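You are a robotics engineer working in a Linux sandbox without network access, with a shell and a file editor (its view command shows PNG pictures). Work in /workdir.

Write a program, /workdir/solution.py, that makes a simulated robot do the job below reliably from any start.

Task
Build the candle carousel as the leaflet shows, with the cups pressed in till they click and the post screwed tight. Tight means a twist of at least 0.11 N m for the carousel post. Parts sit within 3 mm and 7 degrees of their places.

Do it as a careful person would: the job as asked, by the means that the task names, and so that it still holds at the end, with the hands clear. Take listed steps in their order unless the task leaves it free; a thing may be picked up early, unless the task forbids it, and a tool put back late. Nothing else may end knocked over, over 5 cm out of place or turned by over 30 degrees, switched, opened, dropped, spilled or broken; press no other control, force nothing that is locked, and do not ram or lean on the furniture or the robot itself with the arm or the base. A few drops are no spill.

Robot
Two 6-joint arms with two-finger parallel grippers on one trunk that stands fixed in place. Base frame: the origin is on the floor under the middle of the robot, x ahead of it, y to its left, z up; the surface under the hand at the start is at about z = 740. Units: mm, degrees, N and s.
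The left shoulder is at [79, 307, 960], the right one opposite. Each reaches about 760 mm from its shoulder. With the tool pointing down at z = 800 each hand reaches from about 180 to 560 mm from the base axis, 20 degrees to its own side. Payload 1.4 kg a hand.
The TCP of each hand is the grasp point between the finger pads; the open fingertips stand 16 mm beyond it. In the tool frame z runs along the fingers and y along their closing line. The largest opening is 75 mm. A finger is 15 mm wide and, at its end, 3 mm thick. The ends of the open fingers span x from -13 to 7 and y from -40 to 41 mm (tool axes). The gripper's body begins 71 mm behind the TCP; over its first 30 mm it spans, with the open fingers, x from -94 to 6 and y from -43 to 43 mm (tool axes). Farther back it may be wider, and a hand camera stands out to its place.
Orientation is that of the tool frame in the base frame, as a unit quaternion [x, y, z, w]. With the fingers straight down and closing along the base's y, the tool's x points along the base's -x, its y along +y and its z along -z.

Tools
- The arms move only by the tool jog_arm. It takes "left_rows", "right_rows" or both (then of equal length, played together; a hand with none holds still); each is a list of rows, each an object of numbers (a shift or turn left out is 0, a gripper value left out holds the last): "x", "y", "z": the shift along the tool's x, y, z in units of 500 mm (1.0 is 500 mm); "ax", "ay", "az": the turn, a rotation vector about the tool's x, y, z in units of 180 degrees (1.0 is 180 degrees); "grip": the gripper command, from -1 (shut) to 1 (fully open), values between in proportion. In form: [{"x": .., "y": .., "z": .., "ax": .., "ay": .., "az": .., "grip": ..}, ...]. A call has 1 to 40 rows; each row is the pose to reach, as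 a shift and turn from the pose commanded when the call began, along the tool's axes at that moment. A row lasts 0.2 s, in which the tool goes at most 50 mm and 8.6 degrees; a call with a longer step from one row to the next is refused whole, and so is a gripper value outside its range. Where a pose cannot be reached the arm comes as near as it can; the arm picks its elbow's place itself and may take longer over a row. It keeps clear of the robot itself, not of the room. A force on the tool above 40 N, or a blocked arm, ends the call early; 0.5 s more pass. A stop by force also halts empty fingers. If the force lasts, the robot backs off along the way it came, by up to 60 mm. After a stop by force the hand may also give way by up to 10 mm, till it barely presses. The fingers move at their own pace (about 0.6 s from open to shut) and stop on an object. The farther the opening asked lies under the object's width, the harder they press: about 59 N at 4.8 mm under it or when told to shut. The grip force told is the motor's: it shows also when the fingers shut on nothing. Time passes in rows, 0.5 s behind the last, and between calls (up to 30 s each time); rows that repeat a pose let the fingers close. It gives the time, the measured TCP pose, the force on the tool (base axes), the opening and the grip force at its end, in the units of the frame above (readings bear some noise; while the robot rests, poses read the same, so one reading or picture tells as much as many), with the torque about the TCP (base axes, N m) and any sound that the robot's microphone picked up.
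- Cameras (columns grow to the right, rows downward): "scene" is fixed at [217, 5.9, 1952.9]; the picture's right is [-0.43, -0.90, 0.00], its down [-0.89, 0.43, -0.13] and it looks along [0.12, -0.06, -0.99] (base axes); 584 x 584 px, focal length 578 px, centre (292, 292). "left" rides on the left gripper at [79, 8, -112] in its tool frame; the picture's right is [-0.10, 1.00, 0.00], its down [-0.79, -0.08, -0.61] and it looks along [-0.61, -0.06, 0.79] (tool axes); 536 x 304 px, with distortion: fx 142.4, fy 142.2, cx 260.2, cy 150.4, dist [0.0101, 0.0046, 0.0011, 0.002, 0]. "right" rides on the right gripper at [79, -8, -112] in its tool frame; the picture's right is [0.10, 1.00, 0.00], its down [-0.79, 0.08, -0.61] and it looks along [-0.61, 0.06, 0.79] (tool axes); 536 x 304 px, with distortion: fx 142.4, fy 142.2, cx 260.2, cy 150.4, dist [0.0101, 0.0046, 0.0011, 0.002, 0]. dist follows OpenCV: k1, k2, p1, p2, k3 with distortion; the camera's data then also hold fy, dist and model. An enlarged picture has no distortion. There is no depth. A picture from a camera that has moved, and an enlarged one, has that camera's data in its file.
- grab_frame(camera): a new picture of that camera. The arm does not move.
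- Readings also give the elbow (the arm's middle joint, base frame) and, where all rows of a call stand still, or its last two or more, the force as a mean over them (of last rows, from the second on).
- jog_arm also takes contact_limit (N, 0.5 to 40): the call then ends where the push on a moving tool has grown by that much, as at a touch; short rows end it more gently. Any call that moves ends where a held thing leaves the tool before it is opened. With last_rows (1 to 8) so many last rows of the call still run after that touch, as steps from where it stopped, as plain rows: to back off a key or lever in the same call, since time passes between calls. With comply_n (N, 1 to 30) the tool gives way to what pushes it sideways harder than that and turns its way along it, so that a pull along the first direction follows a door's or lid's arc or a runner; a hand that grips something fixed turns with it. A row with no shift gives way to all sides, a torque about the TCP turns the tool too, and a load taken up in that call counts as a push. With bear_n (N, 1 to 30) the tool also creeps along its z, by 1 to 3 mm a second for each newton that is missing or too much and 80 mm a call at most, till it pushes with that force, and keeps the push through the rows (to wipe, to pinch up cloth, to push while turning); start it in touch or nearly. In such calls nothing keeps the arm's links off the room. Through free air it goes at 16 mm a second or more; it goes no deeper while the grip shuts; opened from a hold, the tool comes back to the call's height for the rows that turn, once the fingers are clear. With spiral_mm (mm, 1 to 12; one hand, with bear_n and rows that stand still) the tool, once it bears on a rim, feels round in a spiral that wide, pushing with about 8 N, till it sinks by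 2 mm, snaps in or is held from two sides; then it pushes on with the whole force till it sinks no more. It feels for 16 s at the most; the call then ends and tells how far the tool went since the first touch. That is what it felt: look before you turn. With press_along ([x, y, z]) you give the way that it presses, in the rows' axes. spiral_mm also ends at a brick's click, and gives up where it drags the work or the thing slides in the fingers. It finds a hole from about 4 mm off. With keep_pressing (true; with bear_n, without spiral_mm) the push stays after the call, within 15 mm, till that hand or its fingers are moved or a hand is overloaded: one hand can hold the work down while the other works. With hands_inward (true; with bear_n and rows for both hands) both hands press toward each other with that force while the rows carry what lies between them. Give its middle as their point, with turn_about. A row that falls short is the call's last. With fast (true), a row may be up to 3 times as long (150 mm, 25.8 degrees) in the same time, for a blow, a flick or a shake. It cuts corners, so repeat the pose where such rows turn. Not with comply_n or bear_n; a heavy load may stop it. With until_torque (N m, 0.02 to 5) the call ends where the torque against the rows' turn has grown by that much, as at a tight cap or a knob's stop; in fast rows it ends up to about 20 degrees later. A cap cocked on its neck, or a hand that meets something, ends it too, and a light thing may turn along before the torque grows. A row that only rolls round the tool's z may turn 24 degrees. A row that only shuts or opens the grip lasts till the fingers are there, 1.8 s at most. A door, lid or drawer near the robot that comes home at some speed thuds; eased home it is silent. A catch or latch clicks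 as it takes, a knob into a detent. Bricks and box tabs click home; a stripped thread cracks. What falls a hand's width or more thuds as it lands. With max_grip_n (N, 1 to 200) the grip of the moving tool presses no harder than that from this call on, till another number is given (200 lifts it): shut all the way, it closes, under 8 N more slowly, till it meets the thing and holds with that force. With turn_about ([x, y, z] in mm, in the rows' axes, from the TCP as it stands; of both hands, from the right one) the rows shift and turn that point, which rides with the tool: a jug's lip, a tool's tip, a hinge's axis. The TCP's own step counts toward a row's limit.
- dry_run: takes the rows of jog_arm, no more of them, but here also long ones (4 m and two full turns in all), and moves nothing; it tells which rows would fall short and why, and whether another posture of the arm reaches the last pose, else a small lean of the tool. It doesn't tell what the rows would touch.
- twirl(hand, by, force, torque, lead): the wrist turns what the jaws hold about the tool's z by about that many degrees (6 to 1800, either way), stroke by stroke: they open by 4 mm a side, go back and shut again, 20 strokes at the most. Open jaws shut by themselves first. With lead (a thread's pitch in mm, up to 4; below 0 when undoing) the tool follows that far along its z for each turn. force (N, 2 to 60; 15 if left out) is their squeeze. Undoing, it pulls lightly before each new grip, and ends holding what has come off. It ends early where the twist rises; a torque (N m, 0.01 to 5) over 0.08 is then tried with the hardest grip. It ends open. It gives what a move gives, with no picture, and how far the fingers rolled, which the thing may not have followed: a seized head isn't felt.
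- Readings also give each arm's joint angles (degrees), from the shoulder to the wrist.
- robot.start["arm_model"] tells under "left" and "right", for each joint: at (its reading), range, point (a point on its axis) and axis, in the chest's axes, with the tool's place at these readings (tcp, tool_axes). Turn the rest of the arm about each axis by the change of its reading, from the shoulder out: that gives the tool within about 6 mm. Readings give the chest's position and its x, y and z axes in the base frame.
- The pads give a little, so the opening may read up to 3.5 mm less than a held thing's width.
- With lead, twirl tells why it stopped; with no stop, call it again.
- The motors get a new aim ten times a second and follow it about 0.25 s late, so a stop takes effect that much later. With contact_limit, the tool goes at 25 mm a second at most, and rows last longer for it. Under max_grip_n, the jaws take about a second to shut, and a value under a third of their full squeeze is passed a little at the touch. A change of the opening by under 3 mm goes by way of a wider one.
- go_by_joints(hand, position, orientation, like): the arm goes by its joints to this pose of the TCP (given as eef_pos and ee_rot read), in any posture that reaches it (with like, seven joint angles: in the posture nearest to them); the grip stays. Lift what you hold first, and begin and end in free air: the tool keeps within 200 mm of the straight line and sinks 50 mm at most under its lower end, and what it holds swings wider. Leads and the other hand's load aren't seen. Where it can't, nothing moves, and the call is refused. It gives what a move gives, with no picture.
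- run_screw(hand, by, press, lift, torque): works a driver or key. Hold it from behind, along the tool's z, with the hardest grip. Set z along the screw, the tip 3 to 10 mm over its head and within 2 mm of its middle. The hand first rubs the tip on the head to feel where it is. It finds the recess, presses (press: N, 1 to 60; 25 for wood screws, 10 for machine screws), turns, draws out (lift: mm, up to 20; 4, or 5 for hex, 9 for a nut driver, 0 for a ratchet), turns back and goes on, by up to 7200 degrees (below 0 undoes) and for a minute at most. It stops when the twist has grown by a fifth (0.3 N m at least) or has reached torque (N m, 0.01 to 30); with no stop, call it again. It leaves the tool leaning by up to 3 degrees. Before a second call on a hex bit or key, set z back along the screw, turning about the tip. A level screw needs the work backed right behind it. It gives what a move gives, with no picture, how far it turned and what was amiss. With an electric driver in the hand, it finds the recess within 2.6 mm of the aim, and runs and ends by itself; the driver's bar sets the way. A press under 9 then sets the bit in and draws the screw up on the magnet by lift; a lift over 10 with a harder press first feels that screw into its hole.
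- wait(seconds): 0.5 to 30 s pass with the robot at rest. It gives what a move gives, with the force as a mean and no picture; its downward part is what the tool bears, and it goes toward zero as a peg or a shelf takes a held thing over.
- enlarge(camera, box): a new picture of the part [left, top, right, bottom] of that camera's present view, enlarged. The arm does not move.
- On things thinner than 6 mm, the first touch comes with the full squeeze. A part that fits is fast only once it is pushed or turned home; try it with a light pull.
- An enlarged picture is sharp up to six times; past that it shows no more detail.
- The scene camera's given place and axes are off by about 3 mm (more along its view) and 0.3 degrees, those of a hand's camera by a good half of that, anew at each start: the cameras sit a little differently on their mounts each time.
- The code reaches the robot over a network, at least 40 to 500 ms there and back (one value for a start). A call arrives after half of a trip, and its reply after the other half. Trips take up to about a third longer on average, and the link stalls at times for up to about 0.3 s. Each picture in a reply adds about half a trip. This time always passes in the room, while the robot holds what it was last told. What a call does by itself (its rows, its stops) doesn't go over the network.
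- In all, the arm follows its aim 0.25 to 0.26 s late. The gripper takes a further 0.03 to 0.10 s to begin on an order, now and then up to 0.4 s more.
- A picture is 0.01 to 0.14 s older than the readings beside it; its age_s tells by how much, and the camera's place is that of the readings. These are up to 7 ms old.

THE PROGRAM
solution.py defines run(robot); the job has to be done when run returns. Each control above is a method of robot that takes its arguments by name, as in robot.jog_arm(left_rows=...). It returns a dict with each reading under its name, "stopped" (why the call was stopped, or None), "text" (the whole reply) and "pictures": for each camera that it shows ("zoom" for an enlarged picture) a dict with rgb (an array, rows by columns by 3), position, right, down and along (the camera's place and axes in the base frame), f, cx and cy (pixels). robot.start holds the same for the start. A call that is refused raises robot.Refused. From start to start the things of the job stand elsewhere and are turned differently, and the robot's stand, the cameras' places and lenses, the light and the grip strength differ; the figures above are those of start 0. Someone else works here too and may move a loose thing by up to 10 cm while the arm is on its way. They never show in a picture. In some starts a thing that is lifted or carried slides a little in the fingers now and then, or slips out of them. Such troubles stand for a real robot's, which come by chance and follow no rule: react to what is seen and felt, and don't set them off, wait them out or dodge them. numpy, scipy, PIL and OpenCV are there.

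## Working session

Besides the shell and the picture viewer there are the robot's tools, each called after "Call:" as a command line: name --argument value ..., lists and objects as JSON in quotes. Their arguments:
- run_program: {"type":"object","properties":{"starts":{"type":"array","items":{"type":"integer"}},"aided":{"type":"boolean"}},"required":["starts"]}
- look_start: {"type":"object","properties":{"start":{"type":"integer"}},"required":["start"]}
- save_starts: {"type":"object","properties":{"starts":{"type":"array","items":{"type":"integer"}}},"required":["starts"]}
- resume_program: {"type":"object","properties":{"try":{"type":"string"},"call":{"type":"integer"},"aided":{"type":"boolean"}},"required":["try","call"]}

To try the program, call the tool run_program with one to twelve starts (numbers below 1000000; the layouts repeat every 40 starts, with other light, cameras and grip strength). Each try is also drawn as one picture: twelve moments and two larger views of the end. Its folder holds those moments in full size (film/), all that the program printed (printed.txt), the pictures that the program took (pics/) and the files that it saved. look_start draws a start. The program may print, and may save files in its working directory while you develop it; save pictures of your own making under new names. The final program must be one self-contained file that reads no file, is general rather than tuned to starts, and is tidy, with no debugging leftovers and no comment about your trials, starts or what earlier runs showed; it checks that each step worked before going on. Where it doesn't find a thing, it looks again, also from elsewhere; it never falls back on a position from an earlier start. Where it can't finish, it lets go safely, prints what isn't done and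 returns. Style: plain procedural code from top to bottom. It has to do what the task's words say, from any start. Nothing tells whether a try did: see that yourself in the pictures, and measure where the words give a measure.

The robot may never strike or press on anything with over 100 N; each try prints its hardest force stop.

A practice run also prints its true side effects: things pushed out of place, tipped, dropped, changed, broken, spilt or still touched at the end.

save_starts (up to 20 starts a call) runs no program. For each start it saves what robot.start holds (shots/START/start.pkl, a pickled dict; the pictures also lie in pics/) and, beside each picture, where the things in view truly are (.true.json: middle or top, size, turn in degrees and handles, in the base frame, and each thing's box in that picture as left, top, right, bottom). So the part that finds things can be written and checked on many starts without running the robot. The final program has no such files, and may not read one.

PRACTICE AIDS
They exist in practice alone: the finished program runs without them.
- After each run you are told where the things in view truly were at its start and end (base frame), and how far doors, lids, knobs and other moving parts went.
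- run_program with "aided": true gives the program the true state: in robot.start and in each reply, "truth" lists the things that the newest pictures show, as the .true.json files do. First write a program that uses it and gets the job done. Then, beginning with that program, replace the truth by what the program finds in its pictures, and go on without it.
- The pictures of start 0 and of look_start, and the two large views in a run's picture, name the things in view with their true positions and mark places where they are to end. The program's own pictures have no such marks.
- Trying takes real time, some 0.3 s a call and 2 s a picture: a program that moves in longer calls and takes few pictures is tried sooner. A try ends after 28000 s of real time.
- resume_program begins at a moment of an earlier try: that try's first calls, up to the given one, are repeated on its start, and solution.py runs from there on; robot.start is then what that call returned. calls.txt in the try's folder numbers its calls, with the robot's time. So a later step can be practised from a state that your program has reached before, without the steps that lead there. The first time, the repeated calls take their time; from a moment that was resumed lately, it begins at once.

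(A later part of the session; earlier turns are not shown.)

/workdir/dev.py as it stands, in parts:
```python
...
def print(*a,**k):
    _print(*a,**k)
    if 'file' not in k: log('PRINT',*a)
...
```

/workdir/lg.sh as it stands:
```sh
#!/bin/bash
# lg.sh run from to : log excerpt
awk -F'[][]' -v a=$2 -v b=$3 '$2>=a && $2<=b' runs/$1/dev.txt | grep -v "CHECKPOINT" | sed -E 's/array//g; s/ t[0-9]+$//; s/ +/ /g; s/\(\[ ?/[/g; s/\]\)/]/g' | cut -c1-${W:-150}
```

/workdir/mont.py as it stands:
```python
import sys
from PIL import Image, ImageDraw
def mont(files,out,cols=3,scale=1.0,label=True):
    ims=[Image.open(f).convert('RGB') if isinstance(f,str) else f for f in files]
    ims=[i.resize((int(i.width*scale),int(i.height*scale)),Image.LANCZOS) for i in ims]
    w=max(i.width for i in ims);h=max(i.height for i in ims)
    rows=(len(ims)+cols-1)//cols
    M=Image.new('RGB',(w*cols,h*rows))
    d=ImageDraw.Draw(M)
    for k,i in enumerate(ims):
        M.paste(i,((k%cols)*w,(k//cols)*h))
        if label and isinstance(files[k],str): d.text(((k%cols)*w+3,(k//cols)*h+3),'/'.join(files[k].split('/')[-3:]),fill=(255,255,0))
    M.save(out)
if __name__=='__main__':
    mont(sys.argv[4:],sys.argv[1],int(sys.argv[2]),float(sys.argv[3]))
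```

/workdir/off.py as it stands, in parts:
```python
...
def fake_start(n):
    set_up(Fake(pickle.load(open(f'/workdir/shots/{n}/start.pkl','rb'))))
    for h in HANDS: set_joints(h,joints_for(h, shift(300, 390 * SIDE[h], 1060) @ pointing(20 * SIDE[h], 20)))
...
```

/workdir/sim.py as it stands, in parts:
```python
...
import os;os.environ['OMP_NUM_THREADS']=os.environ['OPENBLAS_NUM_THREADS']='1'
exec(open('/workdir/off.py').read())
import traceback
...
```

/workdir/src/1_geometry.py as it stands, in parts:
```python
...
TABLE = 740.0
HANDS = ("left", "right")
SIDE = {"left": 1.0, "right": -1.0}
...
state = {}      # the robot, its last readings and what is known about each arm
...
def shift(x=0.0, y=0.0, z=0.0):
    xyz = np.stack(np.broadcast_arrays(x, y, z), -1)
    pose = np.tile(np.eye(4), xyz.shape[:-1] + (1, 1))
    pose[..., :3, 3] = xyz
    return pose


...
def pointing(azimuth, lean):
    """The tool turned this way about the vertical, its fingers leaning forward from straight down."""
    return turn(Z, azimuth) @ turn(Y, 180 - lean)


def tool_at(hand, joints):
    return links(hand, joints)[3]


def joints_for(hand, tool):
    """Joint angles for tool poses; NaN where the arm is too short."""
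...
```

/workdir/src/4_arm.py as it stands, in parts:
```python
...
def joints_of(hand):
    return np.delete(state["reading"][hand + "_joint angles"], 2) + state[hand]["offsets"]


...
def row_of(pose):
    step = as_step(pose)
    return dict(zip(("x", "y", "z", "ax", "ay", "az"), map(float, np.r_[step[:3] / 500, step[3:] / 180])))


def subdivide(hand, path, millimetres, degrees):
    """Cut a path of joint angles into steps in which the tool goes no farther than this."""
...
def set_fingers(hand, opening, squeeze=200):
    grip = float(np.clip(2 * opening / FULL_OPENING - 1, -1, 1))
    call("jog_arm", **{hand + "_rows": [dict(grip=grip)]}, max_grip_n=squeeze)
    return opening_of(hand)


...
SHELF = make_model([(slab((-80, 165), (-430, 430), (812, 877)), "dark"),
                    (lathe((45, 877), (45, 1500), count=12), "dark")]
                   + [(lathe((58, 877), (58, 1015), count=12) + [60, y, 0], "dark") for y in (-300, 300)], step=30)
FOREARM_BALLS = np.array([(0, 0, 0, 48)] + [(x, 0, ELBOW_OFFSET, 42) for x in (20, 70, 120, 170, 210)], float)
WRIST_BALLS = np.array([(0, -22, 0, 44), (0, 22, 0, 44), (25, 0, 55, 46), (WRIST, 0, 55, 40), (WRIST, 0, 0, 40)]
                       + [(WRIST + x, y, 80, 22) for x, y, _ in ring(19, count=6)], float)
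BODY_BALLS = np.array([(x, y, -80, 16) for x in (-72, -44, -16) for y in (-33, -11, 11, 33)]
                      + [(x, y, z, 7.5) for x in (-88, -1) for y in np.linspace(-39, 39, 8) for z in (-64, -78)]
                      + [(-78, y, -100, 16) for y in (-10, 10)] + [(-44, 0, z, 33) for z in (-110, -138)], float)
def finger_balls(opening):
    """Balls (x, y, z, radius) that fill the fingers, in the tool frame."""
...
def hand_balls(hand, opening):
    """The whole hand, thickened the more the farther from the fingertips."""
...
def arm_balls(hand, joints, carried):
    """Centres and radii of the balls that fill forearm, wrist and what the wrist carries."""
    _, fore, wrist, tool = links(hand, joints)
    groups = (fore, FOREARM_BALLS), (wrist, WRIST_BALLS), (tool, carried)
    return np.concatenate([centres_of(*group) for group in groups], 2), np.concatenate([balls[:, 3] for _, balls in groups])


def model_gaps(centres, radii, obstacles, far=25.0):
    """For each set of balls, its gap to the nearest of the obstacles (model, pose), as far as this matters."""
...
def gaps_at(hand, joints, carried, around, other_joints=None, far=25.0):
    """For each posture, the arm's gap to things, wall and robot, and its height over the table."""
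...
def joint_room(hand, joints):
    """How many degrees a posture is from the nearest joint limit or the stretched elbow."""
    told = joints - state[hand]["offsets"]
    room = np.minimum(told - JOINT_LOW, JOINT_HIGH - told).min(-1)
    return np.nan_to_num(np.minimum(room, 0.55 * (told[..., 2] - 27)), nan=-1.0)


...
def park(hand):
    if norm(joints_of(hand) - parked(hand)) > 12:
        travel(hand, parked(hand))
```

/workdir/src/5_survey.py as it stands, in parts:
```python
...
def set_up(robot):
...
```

```bash
cd /workdir; ls runs/034_start14/film; python -c "
from PIL import Image
print(Image.open('runs/034_start14/film.png').size)"
```

```text
00_0s.png
01_24s.png
02_59s.png
03_86s.png
04_144s.png
05_188s.png
06_236s.png
07_293s.png
08_376s.png
09_529s.png
10_660s.png
11_810s.png
(1280, 1000)
```

View /workdir/runs/034_start14/film.png

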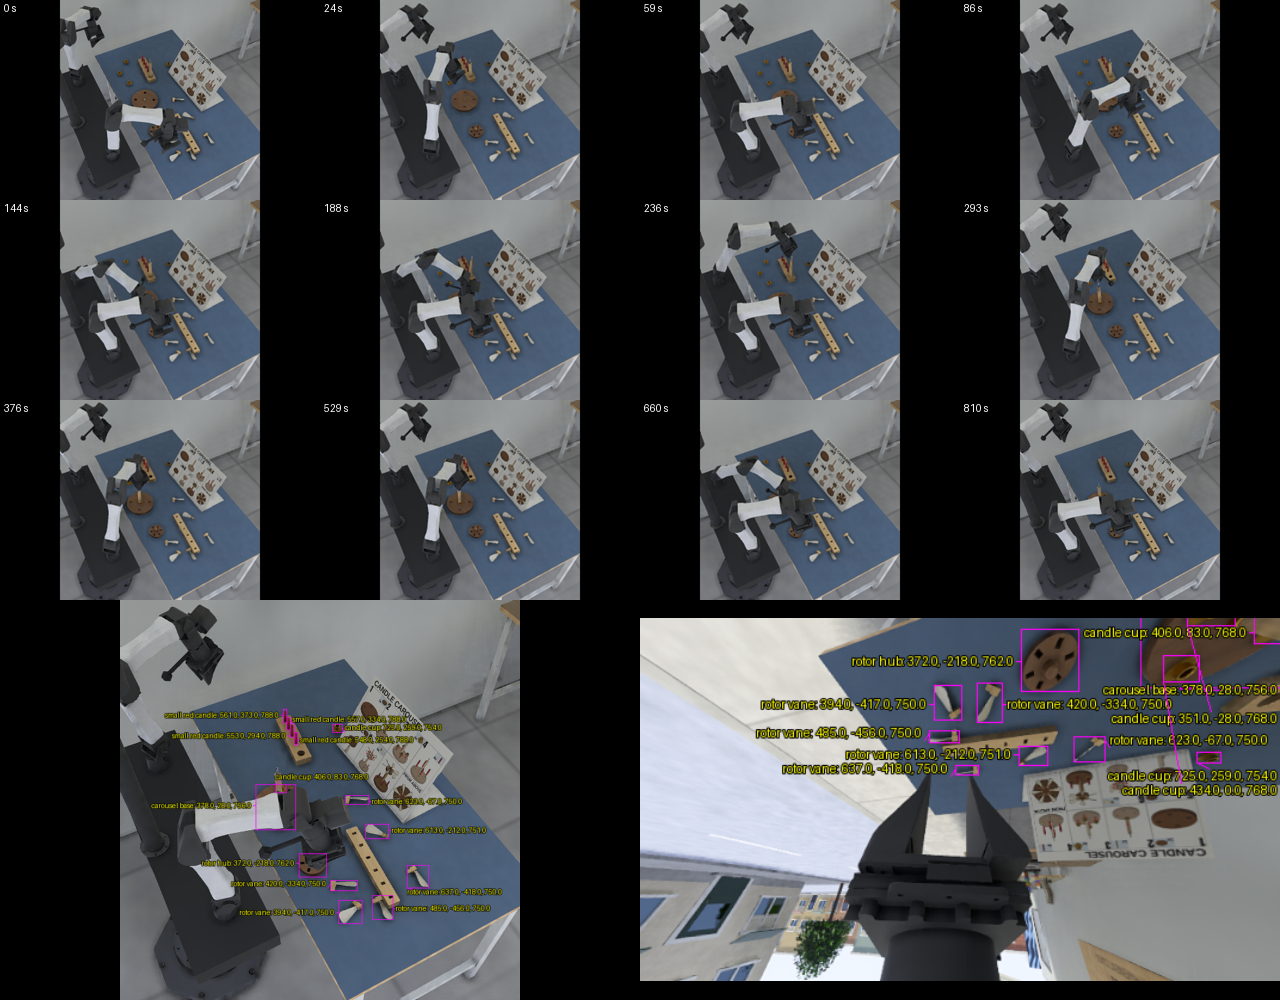

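```bash
cd /workdir && cat build.sh ex.py; cat > e2.py <<'EOF'
def experiment(robot):
    set_up(robot);state['floor']=TABLE;R=np.random.default_rng(int(_os.getpid()));out=[]
    for hand in HANDS: set_fingers(hand,40)
    for hand in HANDS: park(hand)
    while len(out)<330:
        hand=R.choice(HANDS);s=SIDE[hand]
        tool=shift(R.uniform(150,270),s*R.uniform(-150,520),R.uniform(748,800))@pointing(R.uniform(-150,150),R.uniform(-48,48))
        via=shift(70,0,70)@tool
        q=joints_for(hand,np.array([via,tool]))
        if joint_room(hand,q).min()<4: continue
        g=gaps_at(hand,q,hand_balls(hand,40),[])
        if not(-14<g[1,0]<22) or g[1,1]<0: continue
        path=subdivide(hand,[joints_of(hand),q[0]],120,35)[1:]
        origin=inv(tool_at(hand,joints_of(hand)+state[hand]['slack']))
        try: t=robot.dry_run(**{hand+'_rows':[row_of(origin@T) for T in [*tool_at(hand,path),tool]]})['text']
        except robot.Refused as e: t='REFUSED '+str(e)
        out.append((hand,q[1],len(path)+1,g[1,0],t));_pk.dump(out,open('dry.pkl','wb'))
EOF
./build.sh dev e2.py
```

```text
#!/bin/bash
# build.sh [dev [experiment.py]]
cd /workdir
if [ "$1" = dev ]; then cat src/[0-9]*.py dev.py ${2:+ex.py $2} > solution.py; else cat src/[0-9]*.py | grep -v "# DEV$" > solution.py; fi
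python -m py_compile solution.py && wc -l solution.py
def go_on(robot,f):
    global set_up,survey
    set_up=lambda r:resume(r,f)
    survey=lambda:True
    _run(robot)
2155 solution.py
```

Call:
run_program --starts '[4,15,16]'

```text
start 4: the program ran to its end; ended at 64 s after 334 calls; force stops 0; side effects: none; picture: runs/035_start4/film.png
truly, at the start (base frame, mm): carousel base middle [407.0, -97.0, 756.0], turned -149.0 degrees; small red candle middle [443.0, 262.0, 788.0], turned -102.0 degrees; small red candle middle [435.0, 223.0, 788.0], turned -102.0 degrees; small red candle middle [427.0, 184.0, 788.0], turned -102.0 degrees; small red candle middle [419.0, 145.0, 788.0], turned -102.0 degrees; rotor hub middle [258.0, -343.0, 762.0], turned -159.0 degrees; rotor vane middle [290.0, -470.0, 750.0], turned -137.0 degrees; rotor vane middle [203.0, -10.0, 750.0], turned 106.0 degrees; rotor vane middle [479.0, -313.0, 750.0], turned 160.0 degrees; rotor vane middle [377.0, -630.0, 750.0], turned -94.0 degrees; rotor vane middle [481.0, -424.0, 750.0], turned 77.0 degrees; rotor vane middle [404.0, -541.0, 770.0], turned -3.0 degrees; candle cup middle [275.0, 188.0, 754.0], turned 147.0 degrees; candle cup middle [523.0, 263.0, 754.0], turned -32.0 degrees; candle cup middle [432.0, 396.0, 754.0], turned -126.0 degrees; candle cup middle [242.0, -214.0, 754.0], turned 119.0 degrees
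truly, at the end (base frame, mm): carousel base middle [407.0, -97.0, 756.0], turned -149.0 degrees; small red candle middle [443.0, 262.0, 788.0], turned -102.0 degrees; small red candle middle [435.0, 223.0, 788.0], turned -102.0 degrees; small red candle middle [427.0, 184.0, 788.0], turned -102.0 degrees; small red candle middle [419.0, 145.0, 788.0], turned -102.0 degrees; rotor hub middle [258.0, -343.0, 762.0], turned -159.0 degrees; rotor vane middle [290.0, -470.0, 750.0], turned -137.0 degrees; rotor vane middle [203.0, -10.0, 750.0], turned 106.0 degrees; rotor vane middle [479.0, -313.0, 750.0], turned 160.0 degrees; rotor vane middle [377.0, -630.0, 750.0], turned -94.0 degrees; rotor vane middle [481.0, -424.0, 750.0], turned 77.0 degrees; rotor vane middle [404.0, -541.0, 770.0], turned -3.0 degrees; candle cup middle [275.0, 188.0, 754.0], turned 147.0 degrees; candle cup middle [523.0, 263.0, 754.0], turned -32.0 degrees; candle cup middle [432.0, 396.0, 754.0], turned -126.0 degrees; candle cup middle [242.0, -214.0, 754.0], turned 119.0 degrees

start 15: the program ran to its end; ended at 130 s after 334 calls; force stops 0; side effects: none; picture: runs/035_start15/film.png
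truly, at the start (base frame, mm): carousel base middle [405.0, -68.0, 756.0], turned 7.0 degrees; small red candle middle [325.0, 257.0, 788.0], turned -80.0 degrees; small red candle middle [332.0, 218.0, 788.0], turned -80.0 degrees; small red candle middle [339.0, 179.0, 788.0], turned -80.0 degrees; small red candle middle [347.0, 139.0, 788.0], turned -80.0 degrees; rotor hub middle [209.0, -241.0, 762.0], turned -24.0 degrees; rotor vane middle [227.0, -411.0, 750.0], turned 144.0 degrees; rotor vane middle [509.0, -376.0, 750.0], turned -67.0 degrees; rotor vane middle [364.0, -235.0, 750.0], turned 48.0 degrees; rotor vane middle [343.0, -582.0, 750.0], turned -5.0 degrees; rotor vane middle [251.0, -488.0, 750.0], turned -171.0 degrees; rotor vane middle [500.0, -494.0, 750.0], turned -64.0 degrees; candle cup middle [174.0, 369.0, 754.0], turned 0.0 degrees; candle cup middle [223.0, 285.0, 754.0], turned 85.0 degrees; candle cup middle [241.0, 156.0, 754.0], turned 77.0 degrees; candle cup middle [190.0, 3.0, 754.0], turned 92.0 degrees
truly, at the end (base frame, mm): carousel base middle [405.0, -68.0, 756.0], turned 7.0 degrees; small red candle middle [325.0, 257.0, 788.0], turned -80.0 degrees; small red candle middle [332.0, 218.0, 788.0], turned -80.0 degrees; small red candle middle [339.0, 179.0, 788.0], turned -80.0 degrees; small red candle middle [347.0, 139.0, 788.0], turned -80.0 degrees; rotor hub middle [209.0, -241.0, 762.0], turned -24.0 degrees; rotor vane middle [227.0, -411.0, 750.0], turned 144.0 degrees; rotor vane middle [509.0, -376.0, 750.0], turned -67.0 degrees; rotor vane middle [364.0, -235.0, 750.0], turned 48.0 degrees; rotor vane middle [343.0, -582.0, 750.0], turned -5.0 degrees; rotor vane middle [251.0, -488.0, 750.0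], turned -171.0 degrees; rotor vane middle [500.0, -494.0, 750.0], turned -64.0 degrees; candle cup middle [174.0, 369.0, 754.0], turned 0.0 degrees; candle cup middle [223.0, 285.0, 754.0], turned 85.0 degrees; candle cup middle [241.0, 156.0, 754.0], turned 77.0 degrees; candle cup middle [190.0, 3.0, 754.0], turned 92.0 degrees

start 16: the program ran to its end; ended at 95 s after 334 calls; force stops 0; side effects: none; picture: runs/035_start16/film.png
truly, at the start (base frame, mm): carousel base middle [358.0, 5.0, 756.0], turned 91.0 degrees; small red candle middle [427.0, 338.0, 788.0], turned -88.0 degrees; small red candle middle [429.0, 298.0, 788.0], turned -88.0 degrees; small red candle middle [430.0, 258.0, 788.0], turned -88.0 degrees; small red candle middle [431.0, 218.0, 788.0], turned -88.0 degrees; rotor hub middle [230.0, -296.0, 762.0], turned -93.0 degrees; rotor vane middle [253.0, -398.0, 750.0], turned -17.0 degrees; rotor vane middle [353.0, -555.0, 750.0], turned -153.0 degrees; rotor vane middle [408.0, -399.0, 750.0], turned -121.0 degrees; rotor vane middle [489.0, -394.0, 750.0], turned 48.0 degrees; rotor vane middle [509.0, -319.0, 750.0], turned -29.0 degrees; rotor vane middle [379.0, -466.0, 770.0], turned -4.0 degrees; candle cup middle [274.0, 242.0, 754.0], turned 135.0 degrees; candle cup middle [490.0, 78.0, 754.0], turned 32.0 degrees; candle cup middle [188.0, 193.0, 754.0], turned -176.0 degrees; candle cup middle [251.0, -155.0, 754.0], turned 53.0 degrees
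truly, at the end (base frame, mm): carousel base middle [358.0, 5.0, 756.0], turned 91.0 degrees; small red candle middle [427.0, 338.0, 788.0], turned -88.0 degrees; small red candle middle [429.0, 298.0, 788.0], turned -88.0 degrees; small red candle middle [430.0, 258.0, 788.0], turned -88.0 degrees; small red candle middle [431.0, 218.0, 788.0], turned -88.0 degrees; rotor hub middle [230.0, -296.0, 762.0], turned -93.0 degrees; rotor vane middle [253.0, -398.0, 750.0], turned -17.0 degrees; rotor vane middle [353.0, -555.0, 750.0], turned -153.0 degrees; rotor vane middle [408.0, -399.0, 750.0], turned -121.0 degrees; rotor vane middle [489.0, -394.0, 750.0], turned 48.0 degrees; rotor vane middle [509.0, -319.0, 750.0], turned -29.0 degrees; rotor vane middle [379.0, -466.0, 770.0], turned -4.0 degrees; candle cup middle [274.0, 242.0, 754.0], turned 135.0 degrees; candle cup middle [490.0, 78.0, 754.0], turned 32.0 degrees; candle cup middle [188.0, 193.0, 754.0], turned -176.0 degrees; candle cup middle [251.0, -155.0, 754.0], turned 53.0 degrees
```

```bash
cd /workdir; cat > /tmp/t6.py <<'EOF'
exec(open('/workdir/off.py').read())
import re,collections
fake_start(4);state['floor']=TABLE
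D=[d for s in (4,15,16) for d in pickle.load(open(f'runs/035_start{s}/dry.pkl','rb'))]
print(collections.Counter(re.sub(r'[\d.]+','N',d[4])[:230] for d in D).most_common(7))
EOF
python /tmp/t6.py
```

```text
[('every row is in reach', 837), ("right hand would fall short: row N (row N: the arm would meet the robot's body; short by N mm and N degrees; no clear posture reaches the last pose from here; it does with the tool turned by [-N, N, N] degrees about the base axes)", 37), ("left hand would fall short: row N (row N: the arm would meet the robot's body; short by N mm and N degrees; no clear posture reaches the last pose from here; it does with the tool turned by [-N, N, N] degrees about the base axes)", 30), ("right hand would fall short: row N (row N: the arm would meet the robot's body; short by N mm and N degrees; no clear posture reaches the last pose from here)", 29), ("left hand would fall short: row N (row N: the arm would meet the robot's body; short by N mm and N degrees; no clear posture reaches the last pose from here)", 17), ("right hand would fall short: row N (row N: the arm would meet the robot's body; short by N mm and N degrees; no clear posture reaches the last pose from here; it does with the tool turned by [N, N, N] degrees about the base axes)", 10), ("right hand would fall short: row N (row N: the arm would meet the robot's body; short by N mm and N degrees; no clear posture reaches the last pose from here; it does with the tool turned by [-N, N, -N] degrees about the base axes", 9)]
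```

```bash
cd /workdir && cat >> /tmp/t6.py <<'EOF'
rows=[]
for hand,q,n,g,t in D:
    if 'REFUSED' in t: continue
    hit="robot's body" in t
    fb=finger_balls(40);hb=hand_balls(hand,40);nf=len(fb);nb=len(BODY_BALLS)
    c,r=arm_balls(hand,q[None],hb);o=len(FOREARM_BALLS)+len(WRIST_BALLS)
    groups=dict(arm=slice(0,o),finger=slice(o,o+nf),body=slice(o+nf,o+nf+nb-2),motor=slice(o+nf+nb-2,o+nf+nb),stalk=slice(o+nf+nb,-1),cam=slice(-1,None))
    G={}
    for k,s in groups.items():
        for name,ks in(('shelf',[0]),('ped',[1,2,3])):
            m=dict(solids=[SHELF['solids'][i] for i in ks],planes=[SHELF['planes'][i] for i in ks])
            G[k,name]=model_gaps(c[:,:,s],r[s],[(m,np.eye(4))],60)[0]
    k=min(G,key=G.get);rows.append((k,G[k],g,hit,hand,q,G))
for k in sorted({r[0] for r in rows}):
    R=[r for r in rows if r[0]==k];a=np.array([(r[1],r[3]) for r in R])
    print(k,len(R),'hit',np.sort(a[a[:,1]>0,0]).round()[-14:],'free',np.sort(a[a[:,1]==0,0]).round()[:8])
EOF
python /tmp/t6.py | tail -n +2
```

```text
('arm', 'shelf') 7 hit [] free [-13.  -8.  11.  12.  14.  60.  60.]
('body', 'shelf') 408 hit [-8. -7. -7. -7. -7. -6. -6. -5. -5. -5. -5. -5. -4. -4.] free [-13. -13. -13. -13. -12. -12. -11. -11.]
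('cam', 'ped') 11 hit [-9. -2.] free [-12. -10.  -8.  -7.  -4.  -3.  -2.   2.]
('cam', 'shelf') 361 hit [-14. -13. -13. -12. -12. -11. -10.] free [-14. -13. -13. -13. -13. -13. -13. -12.]
('finger', 'shelf') 170 hit [-2. -1. -1. -1. -0.  0.  1.  1.  2.  2.  2.  2.  3. 10.] free [-14. -13. -11. -10. -10.  -9.  -9.  -8.]
('motor', 'shelf') 12 hit [] free [-13.  -8.  -8.  -4.   2.   2.   7.  12.]
('stalk', 'shelf') 21 hit [-10.  -8.  -7.  -5.  -4.] free [ 4.  4.  4.  5.  5.  5.  6. 10.]
```

```bash
cd /workdir && ./lg.sh 034_start12 712 735 | cut -c1-130; ./lg.sh 034_start16 776 795| cut -c1-130; ./lg.sh 034_start14 93 112| cut -c1-130; ./lg.sh 034_start15 1630 1663| cut -c1-130;  ./lg.sh 034_start1 446 470 | cut -c1-130; sed -n 441,446p runs/034_start1/calls.txt
```

```text
[712] recognise vane pic 712 [ 378. -180. 750.] q 0.97 ([380.3, -179.8, 748.5], [98., -4., -75.])
[712] plan vane right 52 pick 7 onward 41 finish 41 best pick 1 best finish 20 turn 0.0 tilts 20 55
[715] see vane q 0.97 at [ 390.5 -211. 742.9] [ 97.9 -3.8 -75.4] d [ 0.5 -0.4 -2.1] rot 0.5
[718] see vane q 0.98 at [ 390.2 -209.7 743. ] [ 98.2 -3.8 -75.4] d [-0.3 1.3 0.1] rot 0.2
[723] load vane q 0.99 first 0.99 change [-0.4 0.4 -0.3 0.3 -1.2 0.7] w 14.6
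[723] seat costs [45.]
[725] load vane q 0.99 first 0.99 change [ 0.1 -0.4 0.1 -0.3 -0.3 -0.4] w 14.6
[726] see hub q 0.50 at [321.2 3.8 940.1] [-109.5 0. -0.1] d [-2.9 1.5 -2.5] rot 1.8
[726] TROUBLE the hub is not where it was seen 
[731] riders hub q 0.85 turn 0
[731] see hub q 0.63 at [323.3 4.7 939.8] [-111. -0.1 -0.3] d [-0.9 2.4 -2.9] rot 0.3
[731] seat costs [50.]
[734] load vane q 0.99 first 0.99 change [-0.1 -0. 0.2 -0.1 -0.2 -0.2] w 14.6
[735] see hub q 0.55 at [321.3 3.5 939.9] [-109.5 0. -0.1] d [-1.9 -1.2 0.1] rot 1.5
[776] see vane q 0.91 at [ 352.2 -467.3 766.5] [-3.5 2.7 -0.1] d [-1.3 -0.1 0.4] rot 0.7
[779] see vane q 0.93 at [ 352.6 -466.9 766.6] [-3.5 2.9 0. ] d [0.3 0.4 0.1] rot 0.2
[783] load vane q 0.99 first 0.99 change [ 2.5 0.1 -0.3 -2. 0.2 -0.4] w 14.8
[783] seat costs [26.]
[786] load vane q 0.99 first 0.99 change [-0.1 -0.1 0.2 -0.2 0.1 -0.1] w 14.8
[787] see hub q 0.48 at [361.5 2.3 939.8] [-46. 0. -0.2] d [-2.5 -3.2 -0.4] rot 0.4
[787] TROUBLE the hub is not where it was seen 
[792] riders hub q 0.76 turn -0
[792] see hub q 0.65 at [364.3 4.6 939.6] [-45.6 0. -0.2] d [ 0.3 -0.8 -0.6] rot 0.4
[792] seat costs [31.]
[795] load vane q 1.00 first 1.00 change [-0.1 0. 0.1 0.1 0. 0.1] w 14.8
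[93] recognise candle rack pic 93 [567. 342. 753.] q 0.78 ([556.8, 281.6, 751. ], [-97., 0., -0.])
[95] see post q 0.75 at [552.1 192.9 744.3] [-97.5 -7. -2.7] d [ 5.7 -4.4 -0.4] rot 7.9
[95] plan post left 31 pick 8 onward 10 finish 10 best pick 8 best finish 7 turn 0.0 tilts 23 30
[98] see post q 0.69 at [551. 191.6 743.8] [-97.7 -7.3 -5.3] d [-1.1 -1.3 -0.5] rot 2.6
[101] see post q 0.49 at [550.2 193. 743.8] [-97.8 -6.7 -5.2] d [-0.8 1.5 0.1] rot 0.6
[101] TROUBLE the post is not where it was seen 
[106] see post q 0.91 at [545.2 195.4 746.7] [-98. -7.5 -8.2] d [-5.8 3.9 3. ] rot 3.0
[106] plan post left 31 pick 12 onward 10 finish 10 best pick 12 best finish 7 turn 0.0 tilts 20 30
[109] see post q 0.89 at [547.1 193.7 746.9] [-97.7 -7.1 -6.7] d [ 2. -1.8 0.1] rot 1.6
[112] see post q 0.84 at [546.8 191.6 747.4] [-97.9 -7.1 -6.7] d [-0.4 -2.1 0.5] rot 0.3
[1631] load vane q 0.34 first 0.29 change [ 0. 0. 0. -0. -0. -0.] w 14.8
[1631] TROUBLE the vane does not show between the fingers 
[1633] seat costs [inf]
[1633] table cost 127.0 [348.73 410.06 747. ] -60.0 90.0
[1635] load vane q 0.35 first 0.30 change [ 0. 0. 0. -0. -0. -0.] w 14.8
[1635] TROUBLE the vane does not show between the fingers 
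[1637] seat costs [inf]
[1637] table cost 127.0 [348.73 410.06 747. ] -60.0 90.0
[1639] load vane q 0.34 first 0.29 change [ 0. 0. 0. -0. -0. -0.] w 14.8
[1639] TROUBLE the vane does not show between the fingers 
[1641] seat costs [inf]
[1641] table cost 127.0 [348.73 410.06 747. ] -60.0 90.0
[1643] load vane q 0.34 first 0.30 change [ 0. 0. 0. -0. -0. -0.] w 14.8
[1643] TROUBLE the vane does not show between the fingers 
[1645] seat costs [inf]
[1645] table cost 127.0 [348.73 410.06 747. ] -60.0 90.0
[1647] load vane q 0.33 first 0.27 change [ 0. 0. 0. -0. -0. -0.] w 14.8
[1647] TROUBLE the vane does not show between the fingers 
[1649] seat costs [inf]
[1649] table cost 127.0 [348.73 410.06 747. ] -60.0 90.0
[1651] load vane q 0.34 first 0.26 change [ 0. 0. 0. -0. -0. -0.] w 14.8
[1651] TROUBLE the vane does not show between the fingers 
[1653] seat costs [inf]
[1653] table cost 127.0 [348.73 410.06 747. ] -60.0 90.0
[1655] load vane q 0.34 first 0.30 change [ 0. 0. 0. -0. -0. -0.] w 14.8
[1655] TROUBLE the vane does not show between the fingers 
[1659] load vane q 0.34 first 0.30 change [ 0. 0. 0. -0. -0. -0.] w 14.8
[1659] TROUBLE the vane does not show between the fingers 
[1663] load vane q 0.34 first 0.29 change [ 0. 0. 0. -0. -0. -0.] w 14.8
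[1663] TROUBLE the vane does not show between the fingers 
[1663] PRINT Not built in: 1 x vane (the vane does not show between the fingers).
[1663] END real 5051 s cpu 750 s rss 391
[450] recognise hub pic 450 [ 365. -138. 761.] q 0.93 ([365.4, -139.5, 760.8], [82., -0., 1.])
[450] carry right [496.61 -57.72] [380. 20.] 150.0
[453] see base q 1.00 at [498. -59.4 759.3] [154. 0. 0.] d [ 1.4 -1.7 0. ] rot 0.1
[456] see base q 0.97 at [497.7 -59.2 759.3] [154. -0. 0.] d [-0.3 0.2 -0. ] rot 0.0
[458] TROUBLE something is in the way of the right hand 
[461] route 120 5
[464] see candle q 0.96 at [535.8 224.4 746. ] [-85.5 -0.1 -0.1] d [3.6 2.8 0.7] rot 0.2
[464] plan candle left 5 pick 2 onward 9 finish 9 best pick 1 best finish 2 turn 0.0 tilts 0 0
[467] see candle q 0.97 at [535.4 225.9 746.1] [-85.4 0.4 -0.3] d [-0.4 1.5 0. ] rot 0.6
[470] see candle q 0.98 at [535.3 226.7 745.6] [-85.5 0.5 -0.3] d [-0.1 0.8 -0.4] rot 0.1
441 984.8 s jog_arm
442 987.1 s jog_arm
443 987.5 s enlarge
444 989.3 s jog_arm
445 990.8 s jog_arm
446 993.7 s wait
```

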